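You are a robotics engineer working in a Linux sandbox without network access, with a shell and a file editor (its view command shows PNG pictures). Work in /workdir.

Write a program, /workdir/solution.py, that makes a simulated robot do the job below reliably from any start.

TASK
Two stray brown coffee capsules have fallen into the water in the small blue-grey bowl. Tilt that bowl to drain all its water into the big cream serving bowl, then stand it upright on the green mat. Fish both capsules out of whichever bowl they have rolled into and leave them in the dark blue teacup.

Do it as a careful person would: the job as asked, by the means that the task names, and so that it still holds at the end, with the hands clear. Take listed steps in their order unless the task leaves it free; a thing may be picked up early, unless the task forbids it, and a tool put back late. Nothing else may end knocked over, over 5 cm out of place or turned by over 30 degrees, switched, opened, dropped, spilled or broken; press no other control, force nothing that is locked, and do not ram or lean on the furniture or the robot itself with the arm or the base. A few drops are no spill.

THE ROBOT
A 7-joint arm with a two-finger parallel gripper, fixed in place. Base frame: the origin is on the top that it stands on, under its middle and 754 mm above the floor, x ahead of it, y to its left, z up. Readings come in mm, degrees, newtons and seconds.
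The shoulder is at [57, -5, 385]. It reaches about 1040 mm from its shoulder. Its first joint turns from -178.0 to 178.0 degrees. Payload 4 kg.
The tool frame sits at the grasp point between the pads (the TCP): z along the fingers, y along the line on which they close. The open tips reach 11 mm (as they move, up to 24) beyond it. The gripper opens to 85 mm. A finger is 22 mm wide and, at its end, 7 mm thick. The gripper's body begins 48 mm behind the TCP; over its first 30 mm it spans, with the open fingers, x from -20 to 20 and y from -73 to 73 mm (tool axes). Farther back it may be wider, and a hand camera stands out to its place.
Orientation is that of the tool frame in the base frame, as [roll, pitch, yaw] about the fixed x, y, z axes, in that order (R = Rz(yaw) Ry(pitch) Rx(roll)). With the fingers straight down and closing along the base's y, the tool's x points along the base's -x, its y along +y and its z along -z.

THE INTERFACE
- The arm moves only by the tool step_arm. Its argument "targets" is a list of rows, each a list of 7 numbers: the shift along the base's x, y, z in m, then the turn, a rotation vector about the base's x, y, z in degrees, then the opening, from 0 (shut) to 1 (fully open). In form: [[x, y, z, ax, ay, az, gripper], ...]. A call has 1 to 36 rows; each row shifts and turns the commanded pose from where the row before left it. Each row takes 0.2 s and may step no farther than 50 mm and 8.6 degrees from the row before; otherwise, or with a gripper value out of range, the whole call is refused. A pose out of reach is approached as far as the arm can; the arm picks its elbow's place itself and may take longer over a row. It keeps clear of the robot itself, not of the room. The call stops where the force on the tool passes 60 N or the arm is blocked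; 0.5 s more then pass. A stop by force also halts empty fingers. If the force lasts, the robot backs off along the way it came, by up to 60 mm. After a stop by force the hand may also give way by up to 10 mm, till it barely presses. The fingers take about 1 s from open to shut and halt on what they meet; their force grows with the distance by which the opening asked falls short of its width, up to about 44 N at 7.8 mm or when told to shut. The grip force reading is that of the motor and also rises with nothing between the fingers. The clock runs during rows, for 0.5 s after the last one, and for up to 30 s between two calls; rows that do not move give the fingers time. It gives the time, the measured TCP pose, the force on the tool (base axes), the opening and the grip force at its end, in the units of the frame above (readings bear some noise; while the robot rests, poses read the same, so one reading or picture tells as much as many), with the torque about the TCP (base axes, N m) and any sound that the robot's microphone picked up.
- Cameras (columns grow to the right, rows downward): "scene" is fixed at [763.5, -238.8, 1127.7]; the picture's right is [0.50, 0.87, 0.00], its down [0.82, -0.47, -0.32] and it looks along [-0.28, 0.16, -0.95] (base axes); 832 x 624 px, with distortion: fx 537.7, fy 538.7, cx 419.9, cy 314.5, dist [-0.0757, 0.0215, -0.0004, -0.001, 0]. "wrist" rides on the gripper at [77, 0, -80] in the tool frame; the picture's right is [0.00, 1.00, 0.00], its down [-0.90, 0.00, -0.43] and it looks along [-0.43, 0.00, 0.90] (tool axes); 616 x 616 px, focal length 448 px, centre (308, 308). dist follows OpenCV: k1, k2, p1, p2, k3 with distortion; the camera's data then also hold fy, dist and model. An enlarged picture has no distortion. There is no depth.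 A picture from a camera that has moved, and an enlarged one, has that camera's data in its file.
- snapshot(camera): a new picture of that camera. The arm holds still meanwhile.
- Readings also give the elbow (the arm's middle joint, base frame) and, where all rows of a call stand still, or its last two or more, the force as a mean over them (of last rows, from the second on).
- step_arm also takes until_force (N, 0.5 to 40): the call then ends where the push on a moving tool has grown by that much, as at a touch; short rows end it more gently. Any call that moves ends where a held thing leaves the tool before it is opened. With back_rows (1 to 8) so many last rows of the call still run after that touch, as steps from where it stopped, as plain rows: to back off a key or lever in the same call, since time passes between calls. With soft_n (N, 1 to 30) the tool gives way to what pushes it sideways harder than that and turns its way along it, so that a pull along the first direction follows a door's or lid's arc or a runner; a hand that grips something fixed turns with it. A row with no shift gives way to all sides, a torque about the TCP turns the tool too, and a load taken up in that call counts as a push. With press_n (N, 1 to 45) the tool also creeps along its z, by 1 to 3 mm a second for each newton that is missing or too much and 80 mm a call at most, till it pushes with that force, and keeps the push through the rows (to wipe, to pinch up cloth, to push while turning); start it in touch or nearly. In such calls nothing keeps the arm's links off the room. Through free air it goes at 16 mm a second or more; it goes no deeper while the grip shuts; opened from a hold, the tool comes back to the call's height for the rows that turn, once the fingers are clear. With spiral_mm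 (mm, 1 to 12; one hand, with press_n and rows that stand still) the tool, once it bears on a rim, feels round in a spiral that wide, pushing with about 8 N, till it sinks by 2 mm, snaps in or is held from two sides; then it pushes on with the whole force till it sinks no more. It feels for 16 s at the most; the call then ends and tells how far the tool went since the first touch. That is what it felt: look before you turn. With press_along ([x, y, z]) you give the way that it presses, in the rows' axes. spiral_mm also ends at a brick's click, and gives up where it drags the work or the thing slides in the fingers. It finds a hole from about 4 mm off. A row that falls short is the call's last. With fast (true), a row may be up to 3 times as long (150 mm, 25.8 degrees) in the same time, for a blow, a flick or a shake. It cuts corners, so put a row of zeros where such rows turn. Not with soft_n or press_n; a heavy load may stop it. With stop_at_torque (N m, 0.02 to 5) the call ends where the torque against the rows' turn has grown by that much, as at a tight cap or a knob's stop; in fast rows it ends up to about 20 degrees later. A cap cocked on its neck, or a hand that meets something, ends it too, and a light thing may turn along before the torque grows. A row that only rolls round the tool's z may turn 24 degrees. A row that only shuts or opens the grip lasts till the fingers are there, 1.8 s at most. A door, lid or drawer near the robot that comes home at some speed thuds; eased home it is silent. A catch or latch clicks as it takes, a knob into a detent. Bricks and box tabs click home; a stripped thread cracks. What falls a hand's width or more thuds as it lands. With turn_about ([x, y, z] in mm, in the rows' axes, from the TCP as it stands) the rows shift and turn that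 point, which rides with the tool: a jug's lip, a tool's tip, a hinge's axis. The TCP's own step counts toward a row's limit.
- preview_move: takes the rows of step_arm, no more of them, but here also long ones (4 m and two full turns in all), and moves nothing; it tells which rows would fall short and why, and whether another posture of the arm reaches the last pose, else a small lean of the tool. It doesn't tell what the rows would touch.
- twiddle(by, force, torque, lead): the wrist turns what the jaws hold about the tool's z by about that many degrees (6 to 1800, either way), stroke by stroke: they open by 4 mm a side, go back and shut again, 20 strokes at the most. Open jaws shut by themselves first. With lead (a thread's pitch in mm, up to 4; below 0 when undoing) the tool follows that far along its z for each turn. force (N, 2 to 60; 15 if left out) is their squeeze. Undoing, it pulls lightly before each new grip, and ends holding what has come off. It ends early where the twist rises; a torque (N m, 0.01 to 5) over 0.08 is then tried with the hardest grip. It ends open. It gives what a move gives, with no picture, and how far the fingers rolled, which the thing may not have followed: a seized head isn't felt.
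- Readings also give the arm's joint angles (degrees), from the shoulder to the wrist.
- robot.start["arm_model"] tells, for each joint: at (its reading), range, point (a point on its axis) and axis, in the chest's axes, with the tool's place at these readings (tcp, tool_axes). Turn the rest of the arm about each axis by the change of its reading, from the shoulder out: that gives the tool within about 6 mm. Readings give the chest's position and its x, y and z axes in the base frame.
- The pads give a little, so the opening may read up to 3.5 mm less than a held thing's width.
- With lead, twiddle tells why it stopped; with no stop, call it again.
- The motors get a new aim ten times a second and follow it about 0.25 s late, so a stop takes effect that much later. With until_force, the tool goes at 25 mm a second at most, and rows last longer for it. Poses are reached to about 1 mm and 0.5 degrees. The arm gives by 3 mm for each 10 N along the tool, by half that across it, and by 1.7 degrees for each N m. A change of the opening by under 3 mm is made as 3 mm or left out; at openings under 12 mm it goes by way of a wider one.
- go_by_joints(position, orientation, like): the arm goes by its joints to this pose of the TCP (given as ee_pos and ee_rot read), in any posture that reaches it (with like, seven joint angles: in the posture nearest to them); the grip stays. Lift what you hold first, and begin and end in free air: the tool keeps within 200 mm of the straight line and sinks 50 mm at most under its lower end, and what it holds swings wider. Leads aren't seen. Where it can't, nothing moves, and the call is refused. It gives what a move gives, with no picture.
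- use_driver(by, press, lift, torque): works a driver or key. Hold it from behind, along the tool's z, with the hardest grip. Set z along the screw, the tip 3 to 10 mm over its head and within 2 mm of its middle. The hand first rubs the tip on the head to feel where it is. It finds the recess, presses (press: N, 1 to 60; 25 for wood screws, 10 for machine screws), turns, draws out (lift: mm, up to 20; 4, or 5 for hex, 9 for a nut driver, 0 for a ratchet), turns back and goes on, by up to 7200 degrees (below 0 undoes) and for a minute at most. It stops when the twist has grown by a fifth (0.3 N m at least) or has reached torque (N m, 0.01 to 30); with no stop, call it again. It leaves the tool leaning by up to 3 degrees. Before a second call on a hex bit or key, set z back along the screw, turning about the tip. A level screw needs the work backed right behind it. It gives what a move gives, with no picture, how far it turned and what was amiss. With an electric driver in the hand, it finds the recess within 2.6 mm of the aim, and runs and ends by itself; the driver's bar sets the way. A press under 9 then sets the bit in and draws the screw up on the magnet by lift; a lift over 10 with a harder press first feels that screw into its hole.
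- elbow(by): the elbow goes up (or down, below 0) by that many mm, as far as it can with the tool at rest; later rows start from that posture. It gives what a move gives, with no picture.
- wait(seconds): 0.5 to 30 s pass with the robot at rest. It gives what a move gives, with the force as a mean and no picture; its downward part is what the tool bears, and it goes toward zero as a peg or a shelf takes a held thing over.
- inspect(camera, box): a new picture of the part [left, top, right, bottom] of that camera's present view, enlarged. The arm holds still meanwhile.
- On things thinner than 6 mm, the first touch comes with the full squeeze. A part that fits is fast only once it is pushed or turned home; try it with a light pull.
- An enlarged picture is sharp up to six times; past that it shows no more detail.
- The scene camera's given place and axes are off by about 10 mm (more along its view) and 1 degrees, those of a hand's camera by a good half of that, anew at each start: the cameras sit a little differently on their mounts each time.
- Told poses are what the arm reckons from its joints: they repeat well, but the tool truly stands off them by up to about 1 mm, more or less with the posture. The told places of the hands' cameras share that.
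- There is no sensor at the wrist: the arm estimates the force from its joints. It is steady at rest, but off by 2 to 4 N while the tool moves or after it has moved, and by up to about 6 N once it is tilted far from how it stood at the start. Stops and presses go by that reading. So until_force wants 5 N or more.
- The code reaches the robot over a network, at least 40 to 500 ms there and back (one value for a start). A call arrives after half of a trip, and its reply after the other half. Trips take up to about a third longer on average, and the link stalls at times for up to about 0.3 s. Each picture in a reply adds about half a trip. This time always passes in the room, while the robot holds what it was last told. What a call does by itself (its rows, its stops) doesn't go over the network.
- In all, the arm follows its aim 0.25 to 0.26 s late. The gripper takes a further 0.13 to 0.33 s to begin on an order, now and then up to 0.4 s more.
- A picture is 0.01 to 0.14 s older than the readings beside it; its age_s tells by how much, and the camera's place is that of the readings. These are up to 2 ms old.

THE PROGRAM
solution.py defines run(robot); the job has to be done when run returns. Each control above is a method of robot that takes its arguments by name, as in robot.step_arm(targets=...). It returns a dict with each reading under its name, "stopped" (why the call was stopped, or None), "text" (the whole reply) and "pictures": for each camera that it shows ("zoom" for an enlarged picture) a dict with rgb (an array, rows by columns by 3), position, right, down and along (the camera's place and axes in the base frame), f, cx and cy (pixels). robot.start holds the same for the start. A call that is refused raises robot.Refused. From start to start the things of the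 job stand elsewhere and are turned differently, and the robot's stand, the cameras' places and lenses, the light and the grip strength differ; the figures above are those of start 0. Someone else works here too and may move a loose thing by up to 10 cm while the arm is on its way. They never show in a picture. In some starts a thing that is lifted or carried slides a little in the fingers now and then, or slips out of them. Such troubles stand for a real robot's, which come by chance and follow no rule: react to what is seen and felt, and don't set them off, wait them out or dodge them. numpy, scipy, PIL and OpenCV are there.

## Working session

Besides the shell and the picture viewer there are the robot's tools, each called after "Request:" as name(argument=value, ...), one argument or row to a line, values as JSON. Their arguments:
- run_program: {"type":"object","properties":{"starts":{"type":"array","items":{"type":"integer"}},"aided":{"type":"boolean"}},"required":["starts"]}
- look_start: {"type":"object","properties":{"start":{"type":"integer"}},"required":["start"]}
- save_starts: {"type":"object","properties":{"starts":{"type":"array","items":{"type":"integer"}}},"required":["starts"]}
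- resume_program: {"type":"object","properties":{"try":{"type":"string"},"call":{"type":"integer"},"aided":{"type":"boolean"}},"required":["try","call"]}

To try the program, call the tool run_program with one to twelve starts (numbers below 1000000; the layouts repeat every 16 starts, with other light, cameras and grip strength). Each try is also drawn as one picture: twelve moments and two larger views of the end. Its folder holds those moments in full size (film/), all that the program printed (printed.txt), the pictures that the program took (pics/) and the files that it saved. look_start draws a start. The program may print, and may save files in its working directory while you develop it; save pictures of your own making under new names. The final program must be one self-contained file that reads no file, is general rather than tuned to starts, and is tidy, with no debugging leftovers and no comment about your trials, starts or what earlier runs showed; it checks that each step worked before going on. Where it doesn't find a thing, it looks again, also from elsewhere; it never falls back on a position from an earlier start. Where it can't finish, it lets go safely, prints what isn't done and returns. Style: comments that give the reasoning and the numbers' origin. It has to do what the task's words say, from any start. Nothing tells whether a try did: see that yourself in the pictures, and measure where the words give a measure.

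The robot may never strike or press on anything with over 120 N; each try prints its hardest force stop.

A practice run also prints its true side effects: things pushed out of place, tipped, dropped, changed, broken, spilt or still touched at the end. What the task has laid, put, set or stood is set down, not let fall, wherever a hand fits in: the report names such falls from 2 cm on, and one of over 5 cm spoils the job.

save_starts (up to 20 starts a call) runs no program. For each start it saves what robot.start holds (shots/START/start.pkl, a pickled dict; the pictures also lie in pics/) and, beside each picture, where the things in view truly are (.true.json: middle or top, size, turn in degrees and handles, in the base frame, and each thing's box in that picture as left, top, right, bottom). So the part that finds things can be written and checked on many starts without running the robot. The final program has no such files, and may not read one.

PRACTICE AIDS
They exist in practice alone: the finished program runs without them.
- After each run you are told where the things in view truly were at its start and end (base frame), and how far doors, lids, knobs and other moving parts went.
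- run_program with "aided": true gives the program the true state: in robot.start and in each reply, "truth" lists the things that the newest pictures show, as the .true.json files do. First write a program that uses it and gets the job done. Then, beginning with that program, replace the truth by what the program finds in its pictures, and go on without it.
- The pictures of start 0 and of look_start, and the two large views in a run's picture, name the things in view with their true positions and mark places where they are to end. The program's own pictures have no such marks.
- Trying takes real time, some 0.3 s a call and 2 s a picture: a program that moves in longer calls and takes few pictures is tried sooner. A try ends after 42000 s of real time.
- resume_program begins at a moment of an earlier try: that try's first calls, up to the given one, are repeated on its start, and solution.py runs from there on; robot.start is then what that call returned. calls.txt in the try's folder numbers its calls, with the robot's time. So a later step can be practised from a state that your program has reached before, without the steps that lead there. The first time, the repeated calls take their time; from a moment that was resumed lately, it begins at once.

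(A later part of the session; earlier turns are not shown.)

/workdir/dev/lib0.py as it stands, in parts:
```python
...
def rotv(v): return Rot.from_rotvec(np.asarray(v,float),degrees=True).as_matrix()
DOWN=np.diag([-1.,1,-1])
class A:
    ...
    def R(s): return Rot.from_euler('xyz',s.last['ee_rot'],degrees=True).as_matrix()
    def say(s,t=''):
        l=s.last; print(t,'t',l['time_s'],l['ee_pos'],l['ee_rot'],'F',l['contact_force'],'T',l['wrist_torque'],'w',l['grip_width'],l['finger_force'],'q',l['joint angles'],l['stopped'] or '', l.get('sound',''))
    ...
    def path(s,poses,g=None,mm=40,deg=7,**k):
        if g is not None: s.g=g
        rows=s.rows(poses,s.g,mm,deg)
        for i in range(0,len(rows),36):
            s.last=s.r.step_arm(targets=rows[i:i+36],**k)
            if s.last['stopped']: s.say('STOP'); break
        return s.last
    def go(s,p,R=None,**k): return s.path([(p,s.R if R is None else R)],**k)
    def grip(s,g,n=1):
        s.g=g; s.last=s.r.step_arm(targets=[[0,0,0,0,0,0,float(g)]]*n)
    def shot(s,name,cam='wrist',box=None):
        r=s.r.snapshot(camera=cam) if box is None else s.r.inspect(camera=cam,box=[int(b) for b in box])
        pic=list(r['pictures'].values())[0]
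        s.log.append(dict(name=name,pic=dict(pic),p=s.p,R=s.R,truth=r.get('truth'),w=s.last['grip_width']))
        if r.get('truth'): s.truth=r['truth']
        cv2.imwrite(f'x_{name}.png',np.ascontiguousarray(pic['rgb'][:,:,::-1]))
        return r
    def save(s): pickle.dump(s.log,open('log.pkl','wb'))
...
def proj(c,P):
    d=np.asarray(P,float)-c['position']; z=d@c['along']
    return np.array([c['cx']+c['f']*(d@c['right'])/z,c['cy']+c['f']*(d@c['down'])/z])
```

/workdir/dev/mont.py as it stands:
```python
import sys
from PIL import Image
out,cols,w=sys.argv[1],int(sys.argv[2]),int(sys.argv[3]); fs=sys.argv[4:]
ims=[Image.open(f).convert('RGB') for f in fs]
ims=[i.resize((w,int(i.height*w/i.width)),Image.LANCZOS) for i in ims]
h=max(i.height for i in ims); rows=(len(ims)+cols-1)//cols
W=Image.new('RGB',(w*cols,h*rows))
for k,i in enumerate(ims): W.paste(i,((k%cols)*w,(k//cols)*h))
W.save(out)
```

Request:
run_program(
  starts=[1],
  aided=true,
)

```text
start 1: the program ran to its end; ended at 77 s after 50 calls; force stops 0; side effects: none; picture: runs/003_start1/film.png
truly, at the start (base frame, mm): washing-up bowl middle [434.0, -60.0, 22.0], turned -5.0 degrees; serving bowl middle [713.0, -116.0, 42.0], turned -180.0 degrees; table mat top [320.0, 200.0, -2.0], turned -5.0 degrees; coffee capsule middle [454.0, -62.0, 22.0], turned -28.0 degrees; teacup middle [771.0, 123.0, 23.0], turned -55.0 degrees; coffee capsule middle [414.0, -59.0, 22.0], turned -24.0 degrees
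truly, at the end (base frame, mm): washing-up bowl middle [434.0, -60.0, 22.0], turned -5.0 degrees; serving bowl middle [713.0, -116.0, 42.0], turned -180.0 degrees; table mat top [320.0, 200.0, -2.0], turned -5.0 degrees; coffee capsule middle [454.0, -62.0, 22.0], turned -28.0 degrees; teacup middle [771.0, 123.0, 23.0], turned -55.0 degrees; coffee capsule middle [414.0, -59.0, 22.0], turned -24.0 degrees; blueberry middle [544.0, 127.0, 2.0], turned -5.0 degrees; blueberry middle [506.0, 109.0, 2.0], turned 155.0 degrees; teaspoon middle [667.0, 141.0, -1.0], turned 89.0 degrees; blueberry middle [520.0, 129.0, 2.0], turned -125.0 degrees; teaspoon middle [622.0, 145.0, -1.0], turned 85.0 degrees; berry dish middle [520.0, 129.0, 2.0], turned -5.0 degrees; redcurrant middle [534.0, 148.0, 1.0], turned 35.0 degrees; redcurrant middle [496.0, 131.0, 1.0], turned 115.0 degrees; blueberry middle [510.0, 150.0, 2.0], turned 75.0 degrees; sugar bowl lid middle [802.0, 256.0, 68.0], turned -5.0 degrees
truly, parts that move: lighter trigger slides from 0 (shut) to 9 (open) mm: -0 at the start, -0 to -0 on the way, -0 at the end; clip jar clasp turns from 0 (shut) to 140 (open) degrees: 0 at the start, 0 to 0 on the way, 0 at the end; clip jar lid turns from 0 (shut) to 215 (open) degrees: -0 at the start, -0 to -0 on the way, -0 at the end
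.4]  
      washing-up bowl [434.0, -60.0, 22.0] -5.0 0
      coffee capsule [454.0, -62.0, 22.0] -28.0 65
      coffee capsule [414.0, -59.0, 22.0] -24.0 64
t98 t 51.4 [632.4, -188.6, 172.7] [-69.2, -76.1, -34.7] F [-1.8, 0.6, 0.1] T [0.23, 0.02, -0.41] w 0.0 34.4 q [-44.8, 110.7, -118.0, 4.3, 33.2, 116.4, 95.4]  
      washing-up bowl [434.0, -60.0, 22.0] -5.0 0
      coffee capsule [454.0, -62.0, 22.0] -28.0 65
      coffee capsule [414.0, -59.0, 22.0] -24.0 64
back t 55.3 [632.6, -33.6, 251.4] [167.2, -4.4, 78.9] F [-1.5, 1.1, -2.8] T [-0.06, -0.34, -0.15] w 0.0 34.9 q [-41.8, 70.2, -91.6, 87.3, 78.8, 81.9, 31.7]  
      washing-up bowl [434.0, -60.0, 22.0] -5.0 0
      coffee capsule [454.0, -62.0, 22.0] -28.0 65
      coffee capsule [414.0, -59.0, 22.0] -24.0 64
overmat t 61.5 [240.8, 201.8, 151.8] [167.4, -3.6, 78.9] F [-0.8, -1.5, 0.3] T [0.17, -0.36, 0.09] w 0.0 34.4 q [11.8, 65.1, -85.8, 144.9, 85.2, 78.8, -76.9]  
      washing-up bowl [434.0, -60.0, 22.0] -5.0 0
      coffee capsule [454.0, -62.0, 22.0] -28.0 65
      coffee capsule [414.0, -59.0, 22.0] -24.0 64
down t 64.4 [241.2, 203.5, 133.3] [167.3, -3.1, 78.4] F [-1.0, -1.0, -0.2] T [0.16, -0.25, 0.14] w 0.0 34.6 q [13.6, 71.8, -85.7, 144.9, 88.3, 84.7, -79.7]  
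      washing-up bowl [434.0, -60.0, 22.0] -5.0 0
      coffee capsule [454.0, -62.0, 22.0] -28.0 65
      coffee capsule [414.0, -59.0, 22.0] -24.0 64
rel t 67.1 [224.1, 202.9, 212.2] [167.2, -3.3, 78.5] F [-2.7, 1.3, -0.8] T [-0.18, -0.45, -0.11] w 33.9 0.1 q [10.5, 60.1, -100.2, 141.3, 70.2, 84.3, -73.7]  
      washing-up bowl [434.0, -60.0, 22.0] -5.0 0
      coffee capsule [454.0, -62.0, 22.0] -28.0 65
      coffee capsule [414.0, -59.0, 22.0] -24.0 64
 t 70.6 [677.7, -117.8, 219.5] [-180.0, -25.2, 0.3] F [-4.0, -0.2, -1.2] T [-0.08, -0.61, -0.1] w 33.9 0.1 q [-49.5, 85.1, -102.4, 91.1, 101.5, 83.4, -41.7]  
end t 70.6 [677.7, -117.8, 219.5] [-180.0, -25.2, 0.3] F [-4.0, -0.2, -1.2] T [-0.08, -0.61, -0.1] w 33.9 0.1 q [-49.5, 85.1, -102.4, 91.1, 101.5, 83.4, -41.7]  
      washing-up bowl [434.0, -60.0, 22.0] -5.0 0
      coffee capsule [454.0, -62.0, 22.0] -28.0 65
      coffee capsule [414.0, -59.0, 22.0] -24.0 64
end2 t 76.5 [677.4, -116.4, 220.0] [-179.9, -25.5, 0.2] F [-2.4, 0.5, -1.7] T [-0.11, -0.44, -0.13] w 33.9 0.1 q [-49.6, 85.1, -102.4, 91.6, 101.7, 83.2, -42.1]  
      washing-up bowl [434.0, -60.0, 22.0] -5.0 0
      coffee capsule [454.0, -62.0, 22.0] -28.0 65
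      coffee capsule [414.0, -59.0, 22.0] -24.0 64
```

```bash
cd /workdir; grep -v '^      ' runs/003_start1/printed.txt | sed 's/F \[.*\] w/w/' | head -24
```

```text
canon t 9.7 [398.7, -59.8, 300.5] [-179.8, -25.3, 0.1] w 85.2 0.1 q [-39.3, 0.1, -22.2, 135.8, -21.0, 21.2, 35.4]  
pre t 17.6 [350.9, -60.6, 156.4] [166.7, -6.2, 73.7] w 33.9 0.0 q [-67.7, 64.1, -85.8, 144.8, 92.8, 61.3, -7.2]  
at t 18.9 [353.5, -60.4, 121.7] [167.0, -4.3, 78.8] w 33.9 0.1 q [-64.1, 76.6, -85.9, 145.0, 99.2, 73.1, -5.2]  
shut t 20.2 [353.5, -60.9, 121.9] [167.0, -4.3, 78.8] w 0.0 35.0 q [-64.2, 76.5, -85.9, 145.0, 99.2, 73.0, -5.1]  
shut t 20.2 [353.5, -60.9, 121.9] [167.0, -4.3, 78.8] w 0.0 35.0 q [-64.2, 76.5, -85.9, 145.0, 99.2, 73.0, -5.1]  
lift t 22.1 [353.7, -60.9, 136.9] [167.0, -4.3, 78.8] w 0.0 35.0 q [-65.0, 73.9, -88.4, 144.5, 95.4, 72.2, -3.8]  
up t 24.9 [352.8, -60.8, 251.8] [167.0, -4.3, 78.8] w 0.0 35.3 q [-73.3, 60.9, -109.1, 135.9, 68.7, 74.5, 10.7]  
over t 30.5 [634.6, -53.3, 252.1] [167.1, -4.3, 78.8] w 0.0 35.0 q [-43.7, 69.4, -90.4, 86.6, 77.6, 80.6, 34.5]  
t10 t 32.6 [632.6, -66.6, 234.5] [168.9, -14.2, 78.5] w 0.0 34.5 q [-50.0, 75.1, -93.3, 86.1, 74.4, 76.4, 40.1]  
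t20 t 34.7 [632.1, -80.8, 230.2] [171.5, -23.7, 77.5] w 0.0 34.6 q [-54.4, 80.8, -97.3, 82.5, 69.9, 76.0, 47.0]  
t30 t 36.8 [633.1, -93.7, 223.3] [173.3, -33.5, 76.7] w 0.0 34.6 q [-57.9, 86.6, -100.0, 78.7, 65.1, 75.5, 54.4]  
t45 t 39.8 [632.0, -116.0, 214.7] [179.2, -48.3, 73.1] w 0.0 34.9 q [-60.3, 95.5, -104.8, 68.9, 57.1, 80.1, 65.2]  
t60 t 42.5 [632.5, -139.1, 203.5] [-172.5, -62.1, 66.1] w 0.0 34.6 q [-60.4, 102.7, -108.1, 57.1, 49.2, 86.0, 75.1]  
t70 t 44.6 [632.6, -152.0, 193.6] [-157.4, -71.0, 52.1] w 0.0 34.8 q [-58.4, 107.4, -111.7, 46.9, 44.9, 92.3, 80.0]  
t76 t 46.1 [633.0, -162.4, 189.7] [-145.7, -75.4, 40.7] w 0.0 34.7 q [-56.8, 109.1, -113.2, 39.9, 41.9, 96.4, 83.7]  
t82 t 47.9 [632.6, -172.6, 183.2] [-122.3, -78.3, 18.3] w 0.0 34.8 q [-53.8, 110.3, -114.6, 30.1, 38.7, 102.3, 87.7]  
t90 t 49.9 [632.5, -185.6, 176.4] [-83.7, -78.2, -19.7] w 0.0 34.8 q [-47.8, 110.6, -116.8, 12.7, 34.9, 112.2, 93.4]  
t98 t 51.4 [632.4, -188.6, 172.7] [-69.2, -76.1, -34.7] w 0.0 34.4 q [-44.8, 110.7, -118.0, 4.3, 33.2, 116.4, 95.4]  
back t 55.3 [632.6, -33.6, 251.4] [167.2, -4.4, 78.9] w 0.0 34.9 q [-41.8, 70.2, -91.6, 87.3, 78.8, 81.9, 31.7]  
overmat t 61.5 [240.8, 201.8, 151.8] [167.4, -3.6, 78.9] w 0.0 34.4 q [11.8, 65.1, -85.8, 144.9, 85.2, 78.8, -76.9]  
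down t 64.4 [241.2, 203.5, 133.3] [167.3, -3.1, 78.4] w 0.0 34.6 q [13.6, 71.8, -85.7, 144.9, 88.3, 84.7, -79.7]  
rel t 67.1 [224.1, 202.9, 212.2] [167.2, -3.3, 78.5] w 33.9 0.1 q [10.5, 60.1, -100.2, 141.3, 70.2, 84.3, -73.7]  
 t 70.6 [677.7, -117.8, 219.5] [-180.0, -25.2, 0.3] w 33.9 0.1 q [-49.5, 85.1, -102.4, 91.1, 101.5, 83.4, -41.7]  
end t 70.6 [677.7, -117.8, 219.5] [-180.0, -25.2, 0.3] w 33.9 0.1 q [-49.5, 85.1, -102.4, 91.1, 101.5, 83.4, -41.7]  
```

View /workdir/runs/003_start1/film.png

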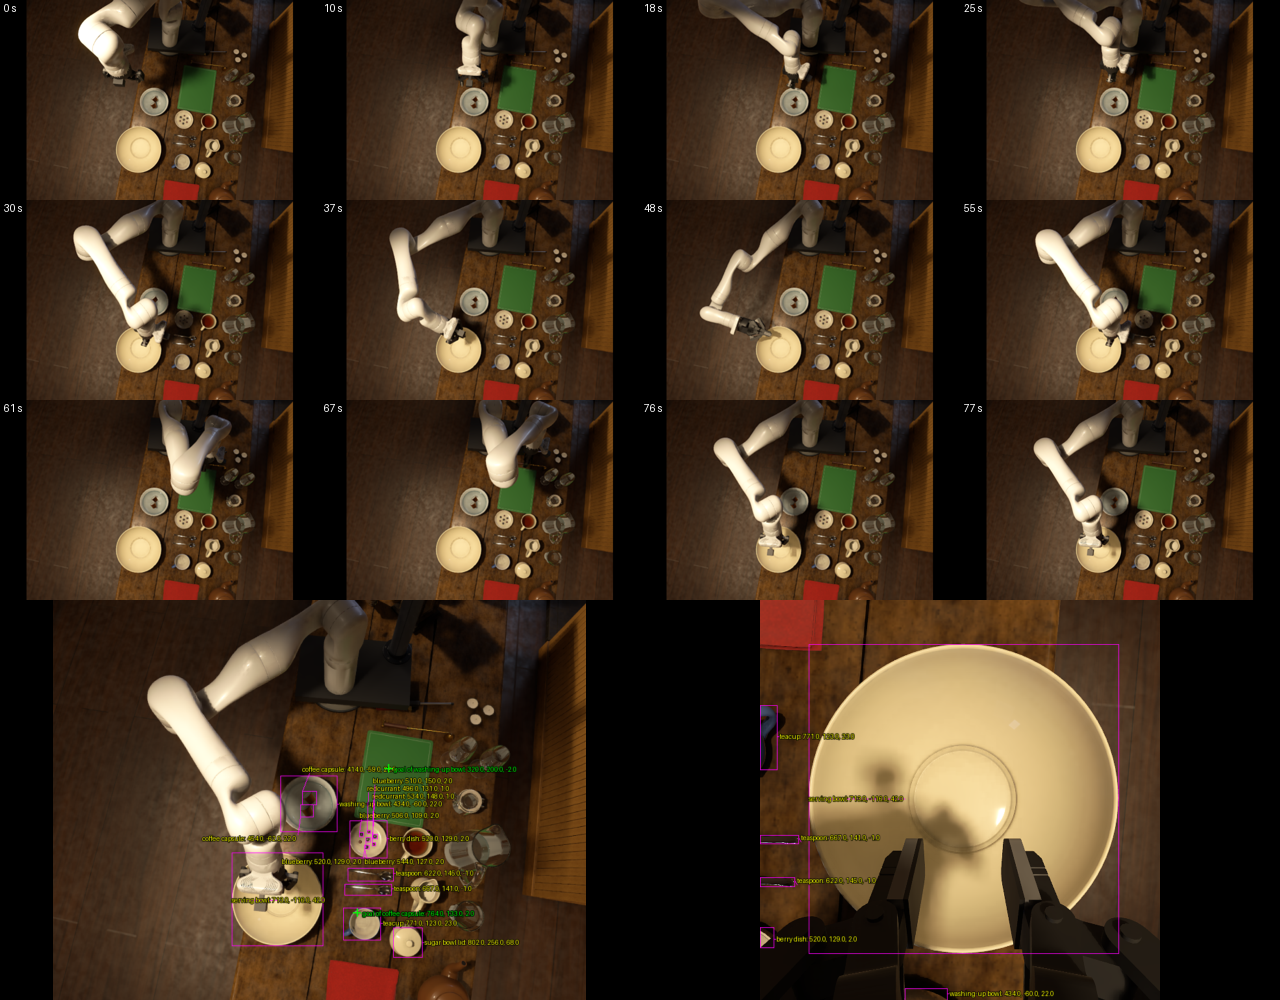

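```bash
cd /workdir; cat > dev/study.py <<'EOF'
import numpy as np
exec(open('dev/lib0.py').read())
SH=np.array([60,0,385.]);L1,L2,L3=420.8,314.4,309.5
def strain(P,z,sw=(0,)):
    W=P-L3*z; v=W-SH; d=np.linalg.norm(v); u=v/d
    if d>734: return d,999
    g=np.arccos(np.clip((d*d+L2*L2-L1*L1)/(2*d*L2),-1,1)); s=np.cross(u,[0,0,1.]); s/=np.linalg.norm(s); up=np.cross(s,u)
    return d,min(np.degrees(np.arccos((np.cos(g)*u-np.sin(g)*(np.cos(f)*up+np.sin(f)*s))@z)) for f in np.radians(sw))
for al,be in ((90,0),(90,15),(120,0),(120,15)):
  print('alpha',al,'beta',be)
  for S in ((690,39),(713,-116),(790,-121),(876,72),(912,-68)):
    o=''
    for pa in (180,210,225,240,255,270,285):
        ds=[];qs=[]
        for th,h in ((0,190),(15,145),(45,115),(70,100),(90,100)):
            B=rotv([0,0,pa])@rotv([0,th,0])
            Q=rotv([0,0,-al]); g=Q@[82,0,-9]; z=Q@rotv([0,12.5,0])@rotv([be,0,0])@[0,0,-1]
            P=np.array([*S,h])+B@(g-[84,0,0]); d,q=strain(P,B@z,(-25,0,25)); ds.append(d);qs.append(q)
        o+=f' | {pa}: {min(ds):.0f}-{max(ds):.0f} q{qs[-1]:.0f}'
    print(S,o)
EOF
python3 dev/study.py
```

```text
alpha 90 beta 0
(690, 39)  | 180: 435-745 q76 | 210: 361-670 q101 | 225: 367-626 q83 | 240: 405-582 q70 | 255: 453-541 q69 | 270: 487-580 q80 | 285: 482-660 q98
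(713, -116)  | 180: 413-744 q89 | 210: 396-661 q81 | 225: 430-617 q69 | 240: 481-575 q69 | 255: 520-598 q80 | 270: 514-680 q99 | 285: 503-758 q999
(790, -121)  | 180: 482-820 q77 | 210: 469-737 q73 | 225: 500-692 q65 | 240: 554-651 q69 | 255: 592-659 q83 | 270: 590-741 q999 | 285: 578-821 q999
(876, 72)  | 180: 602-932 q55 | 210: 530-855 q70 | 225: 543-812 q63 | 240: 577-768 q61 | 255: 630-726 q70 | 270: 671-731 q92 | 285: 668-814 q999
(912, -68)  | 180: 599-945 q55 | 210: 567-862 q60 | 225: 598-818 q57 | 240: 643-775 q65 | 255: 692-738 q87 | 270: 709-816 q999 | 285: 694-898 q999
alpha 90 beta 15
(690, 39)  | 180: 412-820 q57 | 210: 335-747 q81 | 225: 353-698 q65 | 240: 404-644 q52 | 255: 453-587 q53 | 270: 488-555 q67 | 285: 480-636 q87
(713, -116)  | 180: 391-822 q68 | 210: 379-733 q62 | 225: 426-679 q51 | 240: 478-622 q53 | 255: 517-574 q67 | 270: 513-656 q88 | 285: 477-734 q999
(790, -121)  | 180: 464-899 q56 | 210: 450-808 q53 | 225: 493-754 q47 | 240: 549-697 q54 | 255: 592-641 q71 | 270: 589-720 q99 | 285: 553-799 q999
(876, 72)  | 180: 589-1008 q35 | 210: 515-932 q49 | 225: 527-883 q43 | 240: 569-828 q43 | 255: 628-770 q57 | 270: 671-715 q81 | 285: 666-794 q999
(912, -68)  | 180: 587-1023 q35 | 210: 553-936 q40 | 225: 585-882 q39 | 240: 642-825 q51 | 255: 697-769 q76 | 270: 710-797 q999 | 285: 676-879 q999
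alpha 120 beta 0
(690, 39)  | 180: 397-812 q69 | 210: 336-746 q87 | 225: 363-701 q70 | 240: 419-652 q60 | 255: 471-599 q63 | 270: 507-576 q77 | 285: 499-656 q96
(713, -116)  | 180: 382-818 q80 | 210: 388-736 q68 | 225: 442-687 q59 | 240: 496-634 q63 | 255: 535-595 q77 | 270: 532-677 q98 | 285: 497-754 q999
(790, -121)  | 180: 455-894 q68 | 210: 458-812 q60 | 225: 508-762 q56 | 240: 566-709 q63 | 255: 610-659 q81 | 270: 608-741 q999 | 285: 573-819 q999
(876, 72)  | 180: 574-1000 q46 | 210: 515-932 q57 | 225: 535-886 q51 | 240: 584-836 q52 | 255: 644-783 q66 | 270: 689-733 q93 | 285: 685-815 q999
(912, -68)  | 180: 576-1017 q47 | 210: 558-938 q48 | 225: 597-889 q48 | 240: 659-836 q60 | 255: 716-784 q999 | 270: 728-818 q999 | 285: 695-900 q999
alpha 120 beta 15
(690, 39)  | 180: 374-870 q56 | 210: 348-820 q57 | 225: 386-779 q46 | 240: 448-729 q46 | 255: 512-672 q58 | 270: 550-611 q76 | 285: 540-673 q98
(713, -116)  | 180: 376-885 q64 | 210: 412-814 q44 | 225: 471-764 q45 | 240: 538-708 q58 | 255: 581-646 q77 | 270: 574-695 q101 | 285: 524-765 q999
(790, -121)  | 180: 452-961 q52 | 210: 483-890 q38 | 225: 539-840 q44 | 240: 609-782 q61 | 255: 656-720 q84 | 270: 650-762 q999 | 285: 599-833 q999
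(876, 72)  | 180: 559-1058 q29 | 210: 531-1007 q33 | 225: 561-965 q33 | 240: 616-913 q47 | 255: 685-855 q69 | 270: 735-793 q999 | 285: 726-838 q999
(912, -68)  | 180: 572-1082 q32 | 210: 582-1016 q29 | 225: 628-967 q41 | 240: 692-911 q64 | 255: 755-849 q999 | 270: 774-844 q999 | 285: 726-918 q999
```

```bash
cd /workdir; cat > dev/e2.py <<'EOF'
def run(robot):
    a=A(robot)
    sc=robot.start['pictures']['scene']
    b=np.array(a.th('washing-up bowl')[0]['centre']); S=np.array(a.th('serving bowl')[0]['centre']); m=np.array([x for x in a.th('table mat') if 'top' in x][0]['top'])
    z0=a.th('washing-up bowl')[0]['foot_top_z'][0]
    def st(n,P=None):
        u=proj(sc,a.p if P is None else P); u=np.clip(u,[121,91],[710,532]); a.shot(n,'scene',[u[0]-120,u[1]-90,u[0]+120,u[1]+90]); a.say(n)
        print('     ',[(k[:4],t['centre'],t['yaw'],t['tilt']) for k in ('washing-up bowl','coffee capsule') for t in a.th(k)],[l for l in a.last['text'].split('\n')[12:] if 'truth' not in l])
    FW=rotv([0,0,180])@DOWN
    R0=rotv([0,-25.5,0])@FW
    a.last=robot.go_by_joints(position=[b[0]+80,b[1],300.],orientation=list(Rot.from_matrix(FW).as_euler('xyz',degrees=True)),like=[0,20,0,90,0,70,0]); a.say('canon')
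    Rg=rotv([-12.5,0,0])@FW
    C=np.array([b[0],b[1],z0+61])
    G=C+[0,81,0]+Rg[:,2]*9
    a.go(G-Rg[:,2]*80,Rg,g=0.4); a.say('pre'); a.shot('pre')
    a.go(G,Rg,mm=15); a.say('at')
    a.grip(0.); a.say('shut'); a.shot('held0'); st('shut')
    p0,Rr=a.p,a.R
    a.go(a.p+[0,0,15],mm=3); st('lift'); a.shot('held1')
    a.go(a.p+[0,0,115],mm=12); st('up')
    Cl=Rr.T@(C-p0)
    def pose(th,yaw,h,off):
        B=rotv([0,0,yaw])@rotv([0,-th,0]); R=B@Rr
        lip=np.array([S[0],S[1],z0+h])+rotv([0,0,yaw])@np.array([-off,0,0])
        c=lip-B@np.array([-84,0,0]); return c-R@Cl,R
    Y=55
    a.path([pose(0,Y,191,20)],mm=12); st('over',S)
    for th,h,off in ((10,160,20),(20,145,20),(30,130,15),(45,115,10),(60,105,5),(70,100,0),(76,100,0),(82,100,0),(90,100,0),(98,105,0)):
        a.path([pose(th,Y,h,off)],mm=10,deg=1.5); st(f't{th}',S)
        if th in (45,76,98): a.shot(f'w{th}')
    a.path([pose(th,Y,h,0) for th,h in ((80,120),(60,140),(40,160),(20,180),(0,191))]); st('back',S)
    Rm=rotv([0,0,-90])@Rr
    a.go(m+[0,0,191]-Rm@Cl,Rm,mm=30); a.go(m+[0,0,75]-Rm@Cl,Rm,mm=20); st('overmat')
    a.go(a.p-[0,0,25],mm=2,until_force=6); st('down')
    a.grip(.4); a.go(a.p-a.R[:,2]*120); st('rel')
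    a.go([S[0]-35,S[1],220],R0); a.say(); a.shot('s_top'); st('end',S)
    a.last=robot.wait(seconds=5); st('end2',S)
    a.save()
EOF
cat dev/lib0.py dev/e2.py > solution.py
```

```text
(no output)
```

Request:
run_program(
  starts=[1],
  aided=true,
)

```text
start 1: the program ran to its end; ended at 73 s after 52 calls; force stops 0; side effects: none; picture: runs/004_start1/film.png
truly, at the start (base frame, mm): washing-up bowl middle [434.0, -60.0, 22.0], turned -5.0 degrees; serving bowl middle [713.0, -116.0, 42.0], turned -180.0 degrees; table mat top [320.0, 200.0, -2.0], turned -5.0 degrees; coffee capsule middle [454.0, -62.0, 22.0], turned -28.0 degrees; teacup middle [771.0, 123.0, 23.0], turned -55.0 degrees; coffee capsule middle [414.0, -59.0, 22.0], turned -24.0 degrees
truly, at the end (base frame, mm): washing-up bowl middle [319.0, 199.0, 28.0], turned -93.0 degrees; serving bowl middle [713.0, -116.0, 42.0], turned -180.0 degrees; table mat top [320.0, 200.0, -2.0], turned -5.0 degrees; coffee capsule middle [675.0, -85.0, 23.0], turned -39.0 degrees; teacup middle [771.0, 123.0, 23.0], turned -55.0 degrees; coffee capsule middle [748.0, -154.0, 23.0], turned -79.0 degrees; blueberry middle [544.0, 127.0, 2.0], turned -5.0 degrees; blueberry middle [506.0, 109.0, 2.0], turned 155.0 degrees; teaspoon middle [667.0, 141.0, -1.0], turned 89.0 degrees; blueberry middle [520.0, 129.0, 2.0], turned -125.0 degrees; teaspoon middle [622.0, 145.0, -1.0], turned 85.0 degrees; berry dish middle [520.0, 129.0, 2.0], turned -5.0 degrees; redcurrant middle [534.0, 148.0, 1.0], turned 35.0 degrees; redcurrant middle [496.0, 131.0, 1.0], turned 115.0 degrees; blueberry middle [510.0, 150.0, 2.0], turned 75.0 degrees; sugar bowl lid middle [802.0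, 256.0, 68.0], turned -5.0 degrees
truly, parts that move: clip jar clasp turns from 0 (shut) to 140 (open) degrees: 0 at the start, 0 to 0 on the way, 0 at the end
 [167.2, -0.5, 54.4] F [-0.9, -1.0, -6.3] T [0.4, 0.06, 0.16] w 4.8 42.7 q [0.6, 49.9, -4.8, 75.1, 15.8, 45.8, 40.7]  
      [('wash', [762.0, -45.0, 150.0], 53.0, 2), ('coff', [675.0, -85.0, 23.0], -39.0, 65), ('coff', [748.0, -154.0, 23.0], -79.0, 63)] []
overmat t 57.4 [399.3, 202.4, 65.0] [166.9, 0.1, -91.3] F [-1.1, 1.5, -2.3] T [-0.23, -0.46, -0.04] w 4.8 41.9 q [40.0, 52.0, 21.3, 105.5, -34.4, 42.4, -86.8]  
      [('wash', [320.0, 199.0, 40.0], -93.0, 2), ('coff', [675.0, -85.0, 23.0], -39.0, 65), ('coff', [748.0, -154.0, 23.0], -79.0, 63)] []
STOP t 60.2 [399.3, 203.0, 50.8] [165.9, -0.2, -91.5] F [-1.1, -0.1, -1.9] T [0.08, -0.13, 0.09] w 4.8 42.9 q [39.4, 54.2, 20.7, 104.1, -34.9, 42.6, -86.7] stopped in row 10: the force on the tool changed by as much as was asked; the commanded pose now lies on the row's line, as far along as the tool got 
down t 60.2 [399.3, 203.0, 50.8] [165.9, -0.2, -91.5] F [-1.1, -0.1, -1.9] T [0.08, -0.13, 0.09] w 4.8 42.9 q [39.4, 54.2, 20.7, 104.1, -34.9, 42.6, -86.7] stopped in row 10: the force on the tool changed by as much as was asked; the commanded pose now lies on the row's line, as far along as the tool got 
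      [('wash', [319.0, 199.0, 28.0], -93.0, 0), ('coff', [675.0, -85.0, 23.0], -39.0, 65), ('coff', [748.0, -154.0, 23.0], -79.0, 63)] ["stopped in row 10: the force on the tool changed by as much as was asked; the commanded pose now lies on the row's line, as far along as the tool got"]
rel t 63.2 [426.3, 202.2, 167.7] [166.9, 0.0, -91.4] F [0.9, 0.5, -1.3] T [-0.07, 0.04, -0.04] w 33.9 0.1 q [42.0, 42.4, 27.4, 99.1, -26.9, 58.0, -92.9]  
      [('wash', [319.0, 199.0, 28.0], -93.0, 0), ('coff', [675.0, -85.0, 23.0], -39.0, 65), ('coff', [748.0, -154.0, 23.0], -79.0, 63)] []
 t 66.8 [677.8, -116.6, 219.7] [179.9, -25.4, 0.3] F [-2.3, -1.6, -2.3] T [0.37, -0.46, 0.02] w 33.9 0.0 q [-19.0, 39.7, -8.5, 92.8, -0.9, 22.9, 14.6]  
end t 66.8 [677.8, -116.6, 219.7] [179.9, -25.4, 0.3] F [-2.3, -1.6, -2.3] T [0.37, -0.46, 0.02] w 33.9 0.0 q [-19.0, 39.7, -8.5, 92.8, -0.9, 22.9, 14.6]  
      [('wash', [319.0, 199.0, 28.0], -93.0, 0), ('coff', [675.0, -85.0, 23.0], -39.0, 65), ('coff', [748.0, -154.0, 23.0], -79.0, 63)] []
end2 t 72.7 [677.4, -116.0, 219.6] [179.9, -25.6, 0.2] F [-2.2, -0.5, -1.6] T [0.2, -0.41, -0.02] w 33.9 0.1 q [-19.0, 39.7, -8.5, 93.1, -1.0, 22.7, 14.6]  
      [('wash', [319.0, 199.0, 28.0], -93.0, 0), ('coff', [675.0, -85.0, 23.0], -39.0, 65), ('coff', [748.0, -154.0, 23.0], -79.0, 63)] []
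```

```bash
cd /workdir; cat runs/004_start1/printed.txt | sed 's/\.0\([],]\)/\1/g; s/, /,/g' | head -34; cd runs/004_start1;  python3 ../../dev/mont.py ../../dev/a.png 4 450 x_pre.png x_held0.png x_held1.png x_w45.png x_w76.png x_w98.png x_s_top.png x_t20.png x_t45.png x_t70.png x_t82.png x_t98.png
```

```text
canon t 8.4 [514.1,-60.1,300.3] [179.8,0,-0.2] F [-0.3,-0.2,-1.3] T [0.08,-0.25,0.01] w 85.2 0.1 q [-6.3,25.8,1.9,93.5,-0.7,60.7,8.2]  
pre t 10.2 [433.8,36.2,121.2] [167.6,-0.1,0] F [-0.4,0.4,-0.5] T [-0.05,-0.19,0.04] w 33.9 0.0 q [23.3,39,11.3,118.4,11.2,26.6,-24.4]  
at t 12.1 [433.6,18.8,44.7] [167.7,-0.1,0] F [-1.1,-0.1,-0.1] T [-0.09,-0.18,0.05] w 33.9 0.1 q [21.2,50.3,12,119.2,11.5,14.2,-24.5]  
shut t 13.7 [431.4,18.7,45.2] [167,-0.2,-0.7] F [-3.4,0.6,-1.1] T [-0.4,-0.27,-0.24] w 4.8 42.8 q [22.4,50.4,12.9,119.5,11.1,14.3,-25.5]  
shut t 13.7 [431.4,18.7,45.2] [167,-0.2,-0.7] F [-3.4,0.6,-1.1] T [-0.4,-0.27,-0.24] w 4.8 42.8 q [22.4,50.4,12.9,119.5,11.1,14.3,-25.5]  
      [('wash',[434,-60,22],-3,0),('coff',[454,-62,23],-28,65),('coff',[414,-59,23],-23,64)] ['chest axes: [[1,0,0],[0,1,0],[0,0,1]]']
lift t 15.6 [433.9,20.5,60.8] [168.1,0,0.1] F [-1.5,1,-8.1] T [0.31,-0.35,0.04] w 4.8 42.4 q [20.7,47.7,11.4,119.4,11.5,16.5,-23.8]  
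      [('wash',[439,-58,34],-1,3),('coff',[459,-58,34],-28,66),('coff',[418,-57,34],-21,64)] []
up t 18.5 [433.5,19.7,175.7] [167.7,0.1,0.1] F [-3.2,0.5,-8.4] T [0.39,-0.59,-0.01] w 4.8 42.8 q [20.9,31.2,11.2,117.2,10.9,35,-20.1]  
      [('wash',[439,-58,149],-1,3),('coff',[457,-58,149],-28,66),('coff',[416,-57,149],-21,64)] []
over t 24.3 [684.4,-19.6,175.4] [166.9,-0.2,54.1] F [-2.1,-1.3,-6.8] T [0.49,0.1,-0.02] w 4.8 42.9 q [-2.8,48.9,-8.9,78,21,44.8,37.7]  
      [('wash',[751,-60,150],53,2),('coff',[770,-57,150],26,66),('coff',[717,-91,149],63,64)] []
t10 t 26.6 [683.8,-20.4,158.9] [167.3,-10.3,54.5] F [-3,0.8,-7] T [0.23,-0.1,-0.03] w 4.8 42.6 q [-11.3,48.4,-14.8,85.6,18.1,31.7,42.1]  
      [('wash',[753,-58,134],53,10),('coff',[773,-60,135],26,66),('coff',[712,-91,132],86,61)] []
t20 t 28.8 [682.4,-22.9,156.9] [167.1,-19.9,54.3] F [-3.4,-0.3,-8.6] T [0.46,-0.08,-0.16] w 4.8 43.2 q [-21.2,48.8,-22.8,92,15.8,21.2,47.2]  
      [('wash',[754,-57,134],52,19),('coff',[765,-62,131],32,57),('coff',[709,-88,133],80,55)] []
t30 t 30.9 [682.9,-23,156.5] [167.4,-30.6,54] F [-2.3,-1.2,-6.5] T [0.52,0.15,-0.22] w 4.8 43.3 q [-33.6,52.9,-34.2,96.7,15.1,12.1,53.4]  
      [('wash',[756,-54,137],52,30),('coff',[755,-72,129],31,56),('coff',[708,-94,129],61,56)] []
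t45 t 33.6 [678.6,-25.9,160.8] [167.2,-45.1,54.3] F [-1.8,-0.3,-5.7] T [0.35,-0.02,-0.23] w 4.8 42.4 q [-49.9,63.8,-50,101.5,19,4.1,61.4]  
      [('wash',[755,-54,146],51,44),('coff',[752,-96,120],39,53),('coff',[723,-107,120],2,50)] []
t60 t 36.8 [673.6,-36.5,163.3] [168.1,-60,53.9] F [-3,-1.3,-5.1] T [0.41,0.02,-0.25] w 4.8 42.4 q [-63.5,81.6,-63.9,101.8,25.8,4.6,69.7]  
      [('wash',[752,-62,155],49,59),('coff',[751,-98,111],32,56),('coff',[720,-103,112],-6,67)] []
t70 t 39.6 [667.3,-41.8,165.8] [169.5,-70.1,52.3] F [-1,-0.2,-4.2] T [0.28,0.19,-0.21] w 4.8 42.5 q [-70.1,95.1,-71.7,101.1,29.4,8.1,75.7]  
      [('wash',[746,-67,161],46,69),('coff',[749,-97,112],29,65),('coff',[718,-101,109],-16,78)] []
t76 t 41.3 [664.7,-48.9,168.1] [170.5,-76.6,51.4] F [-2.5,1.2,-2] T [0.14,0.35,-0.57] w 4.8 42.6 q [-73.6,104.2,-77.1,99,31,13.3,80.1]  
      [('wash',[743,-74,166],42,76),('coff',[750,-99,116],25,70),('coff',[719,-103,110],-23,85)] []
t82 t 43.0 [659.8,-55.7,171.5] [170.4,-82,51.4] F [-2.7,-1.3,-5.3] T [0.52,-0.18,-0.15] w 4.8 42.5 q [-76.2,111.4,-81.3,97.4,31.6,17.9,84.2]  
      [('wash',[738,-81,172],37,81),('coff',[748,-102,120],21,75),('coff',[717,-105,113],-29,90)] []
t90 t 44.9 [653.5,-64.7,174.3] [-80.9,-89.1,-57.1] F [-2.5,-0.3,-3.1] T [0.17,0.3,-0.37] w 4.8 43.0 q [-78.5,121.6,-87.2,93.8,30.6,25.9,90.2]  
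      [('wash',[732,-90,178],-26,90),('coff',[745,-105,125],8,83),('coff',[715,-107,115],-39,98)] []
t98 t 46.8 [645.7,-73.1,178.3] [-17.1,-81.9,-120.8] F [-2.9,-0.9,-4.8] T [0.42,0.23,-0.41] w 4.8 42.8 q [-79.8,126.3,-87.5,90.4,18.3,31.4,104]  
      [('wash',[724,-99,186],-103,97),('coff',[675,-85,23],-31,76),('coff',[748,-154,23],-79,63)] []
back t 50.6 [695.1,-4.6,175.5] [167.2,-0.5,54.4] F [-0.9,-1,-6.3] T [0.4,0.06,0.16] w 4.8 42.7 q [0.6,49.9,-4.8,75.1,15.8,45.8,40.7]  
      [('wash',[762,-45,150],53,2),('coff',[675,-85,23],-39,65),('coff',[748,-154,23],-79,63)] []
```

View /workdir/dev/a.png

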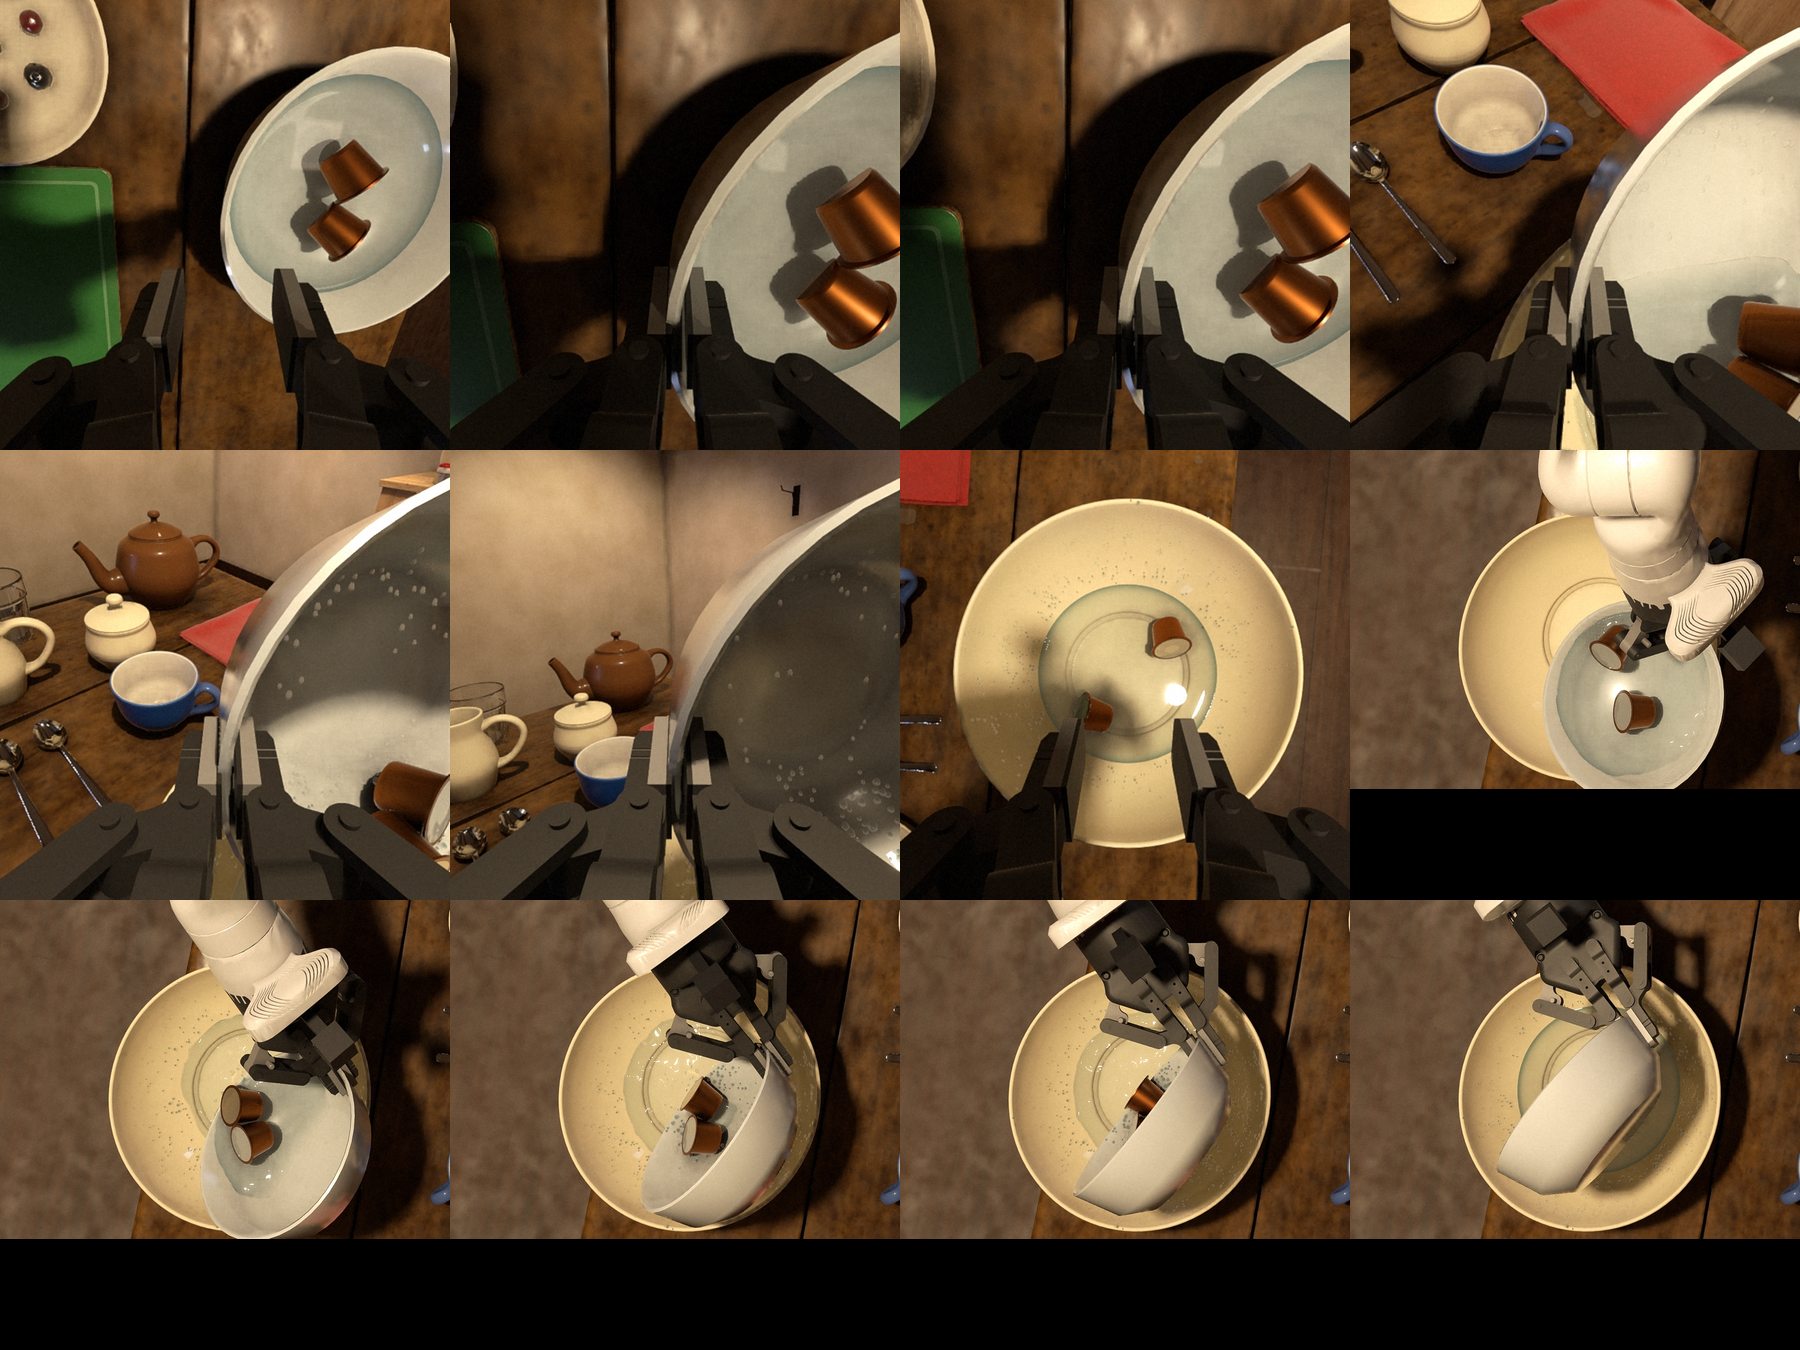

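```bash
cd /workdir; cat > dev/e3.py <<'EOF'
def run(robot):
    a=A(robot)
    b=np.array(a.th('washing-up bowl')[0]['centre']); S=np.array(a.th('serving bowl')[0]['centre']); m=np.array([x for x in a.th('table mat') if 'top' in x][0]['top'])
    c=np.array(a.th('teacup')[0]['centre'])
    z0=a.th('washing-up bowl')[0]['foot_top_z'][0]
    FW=rotv([0,0,180])@DOWN
    Rp=rotv([0,0,-40])@FW
    a.last=robot.go_by_joints(position=[400,-330,380.],orientation=list(Rot.from_matrix(Rp).as_euler('xyz',degrees=True)),like=[-44,20,0,85,0,75,0])
    a.shot('scene0','scene')
    def view(n,T,lean,yaw,dist):
        az=np.degrees(np.arctan2(T[1],T[0]-60))
        for extra in range(0,50,5):
            R=rotv([0,0,az])@rotv([0,-lean-extra,0])@rotv([0,0,yaw])@FW
            P=T-R@(np.array([77,0,-80.])+dist*np.array([-.36,0,.933]))
            if np.linalg.norm(P-309.5*R[:,2]-[60,0,385])<710: break
        a.go(P,R); a.last=robot.wait(seconds=.5); a.shot(n)
    B=b+[0,0,30]
    view('v0',B,0,70,320); view('v1',B,0,-70,320); view('v2',B,10,0,260); view('v3',(B+S+c)/3,25,0,520)
    view('v4',S+[0,0,50],45,0,360); view('v5',(S+c)/2,25,50,460); view('v6',(S+c)/2,25,-50,460); view('v7',c+[0,0,30],40,0,280)
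    a.go([b[0]+60,b[1]+60,260],FW); a.shot('scene1','scene')
    b=np.array(a.th('washing-up bowl')[0]['centre']); S=np.array(a.th('serving bowl')[0]['centre'])
    Rg=rotv([-13.5,0,0])@FW
    for k in range(2):
        b=np.array(a.th('washing-up bowl')[0]['centre'])
        C=np.array([b[0],b[1],z0+61]); G=C+[0,81,0]+Rg[:,2]*9
        a.go(G-Rg[:,2]*70,Rg,g=0.4); a.shot('pre')
    a.go(G,Rg,mm=15); a.shot('at')
    a.grip(0.); p0,Rr=G,Rg
    a.go(G+[0,0,15],Rg,mm=3); a.shot('held1')
    a.go(a.p+[0,0,115],mm=12)
    Cl=Rr.T@(C-p0)
    def pose(th,h,off):
        S=np.array(a.th('serving bowl')[0]['centre'])
        y0=np.degrees(np.arctan2(S[1],S[0]-60))+65
        for dy in sorted(range(-40,41,2),key=abs):
            yaw=y0+dy
            B=rotv([0,0,yaw])@rotv([0,-th,0]); R=B@Rr
            lip=np.array([S[0],S[1],z0+h])+rotv([0,0,yaw])@np.array([-off,0,0])
            P=lip-B@np.array([-84,0,0])-R@Cl
            if np.linalg.norm(P-309.5*R[:,2]-[60,0,385])<715: break
        return P,R
    a.path([pose(0,191,20)],mm=12,deg=3); a.shot('over'); a.shot('overs','scene')
    a.path([pose(*x) for x in ((10,160,20),(20,145,20),(30,130,15),(45,115,10))],mm=10,deg=1.2); a.shot('t45'); a.shot('t45s','scene')
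    a.path([pose(*x) for x in ((60,105,5),(70,100,0),(84,100,0))],mm=10,deg=1.5); a.shot('t84'); print('q84',a.last['joint angles'],a.last['elbow'])
    a.path([pose(th,h,10) for th,h in ((60,130),(40,150),(20,175),(0,191))])
    Rm=rotv([0,0,-90])@Rr
    a.go(m+[0,0,191]-Rm@Cl,Rm,mm=30); a.shot('mat'); a.shot('mats','scene'); a.go(m+[0,0,75]-Rm@Cl,Rm,mm=20)
    a.last=robot.step_arm(targets=[[0,0,-.002,0,0,0,0]]*13,until_force=6)
    a.grip(.4); a.go(a.p-a.R[:,2]*120); a.grip(1)
    M=m+[0,0,20]
    view('m0',M,0,-50,240); view('m1',M,-5,20,220); view('s0',S,25,0,260); view('s1',S,50,0,260)
    a.save()
EOF
cat dev/lib0.py dev/e3.py | sed '/cv2.imwrite/d' > solution.py
```

```text
(no output)
```

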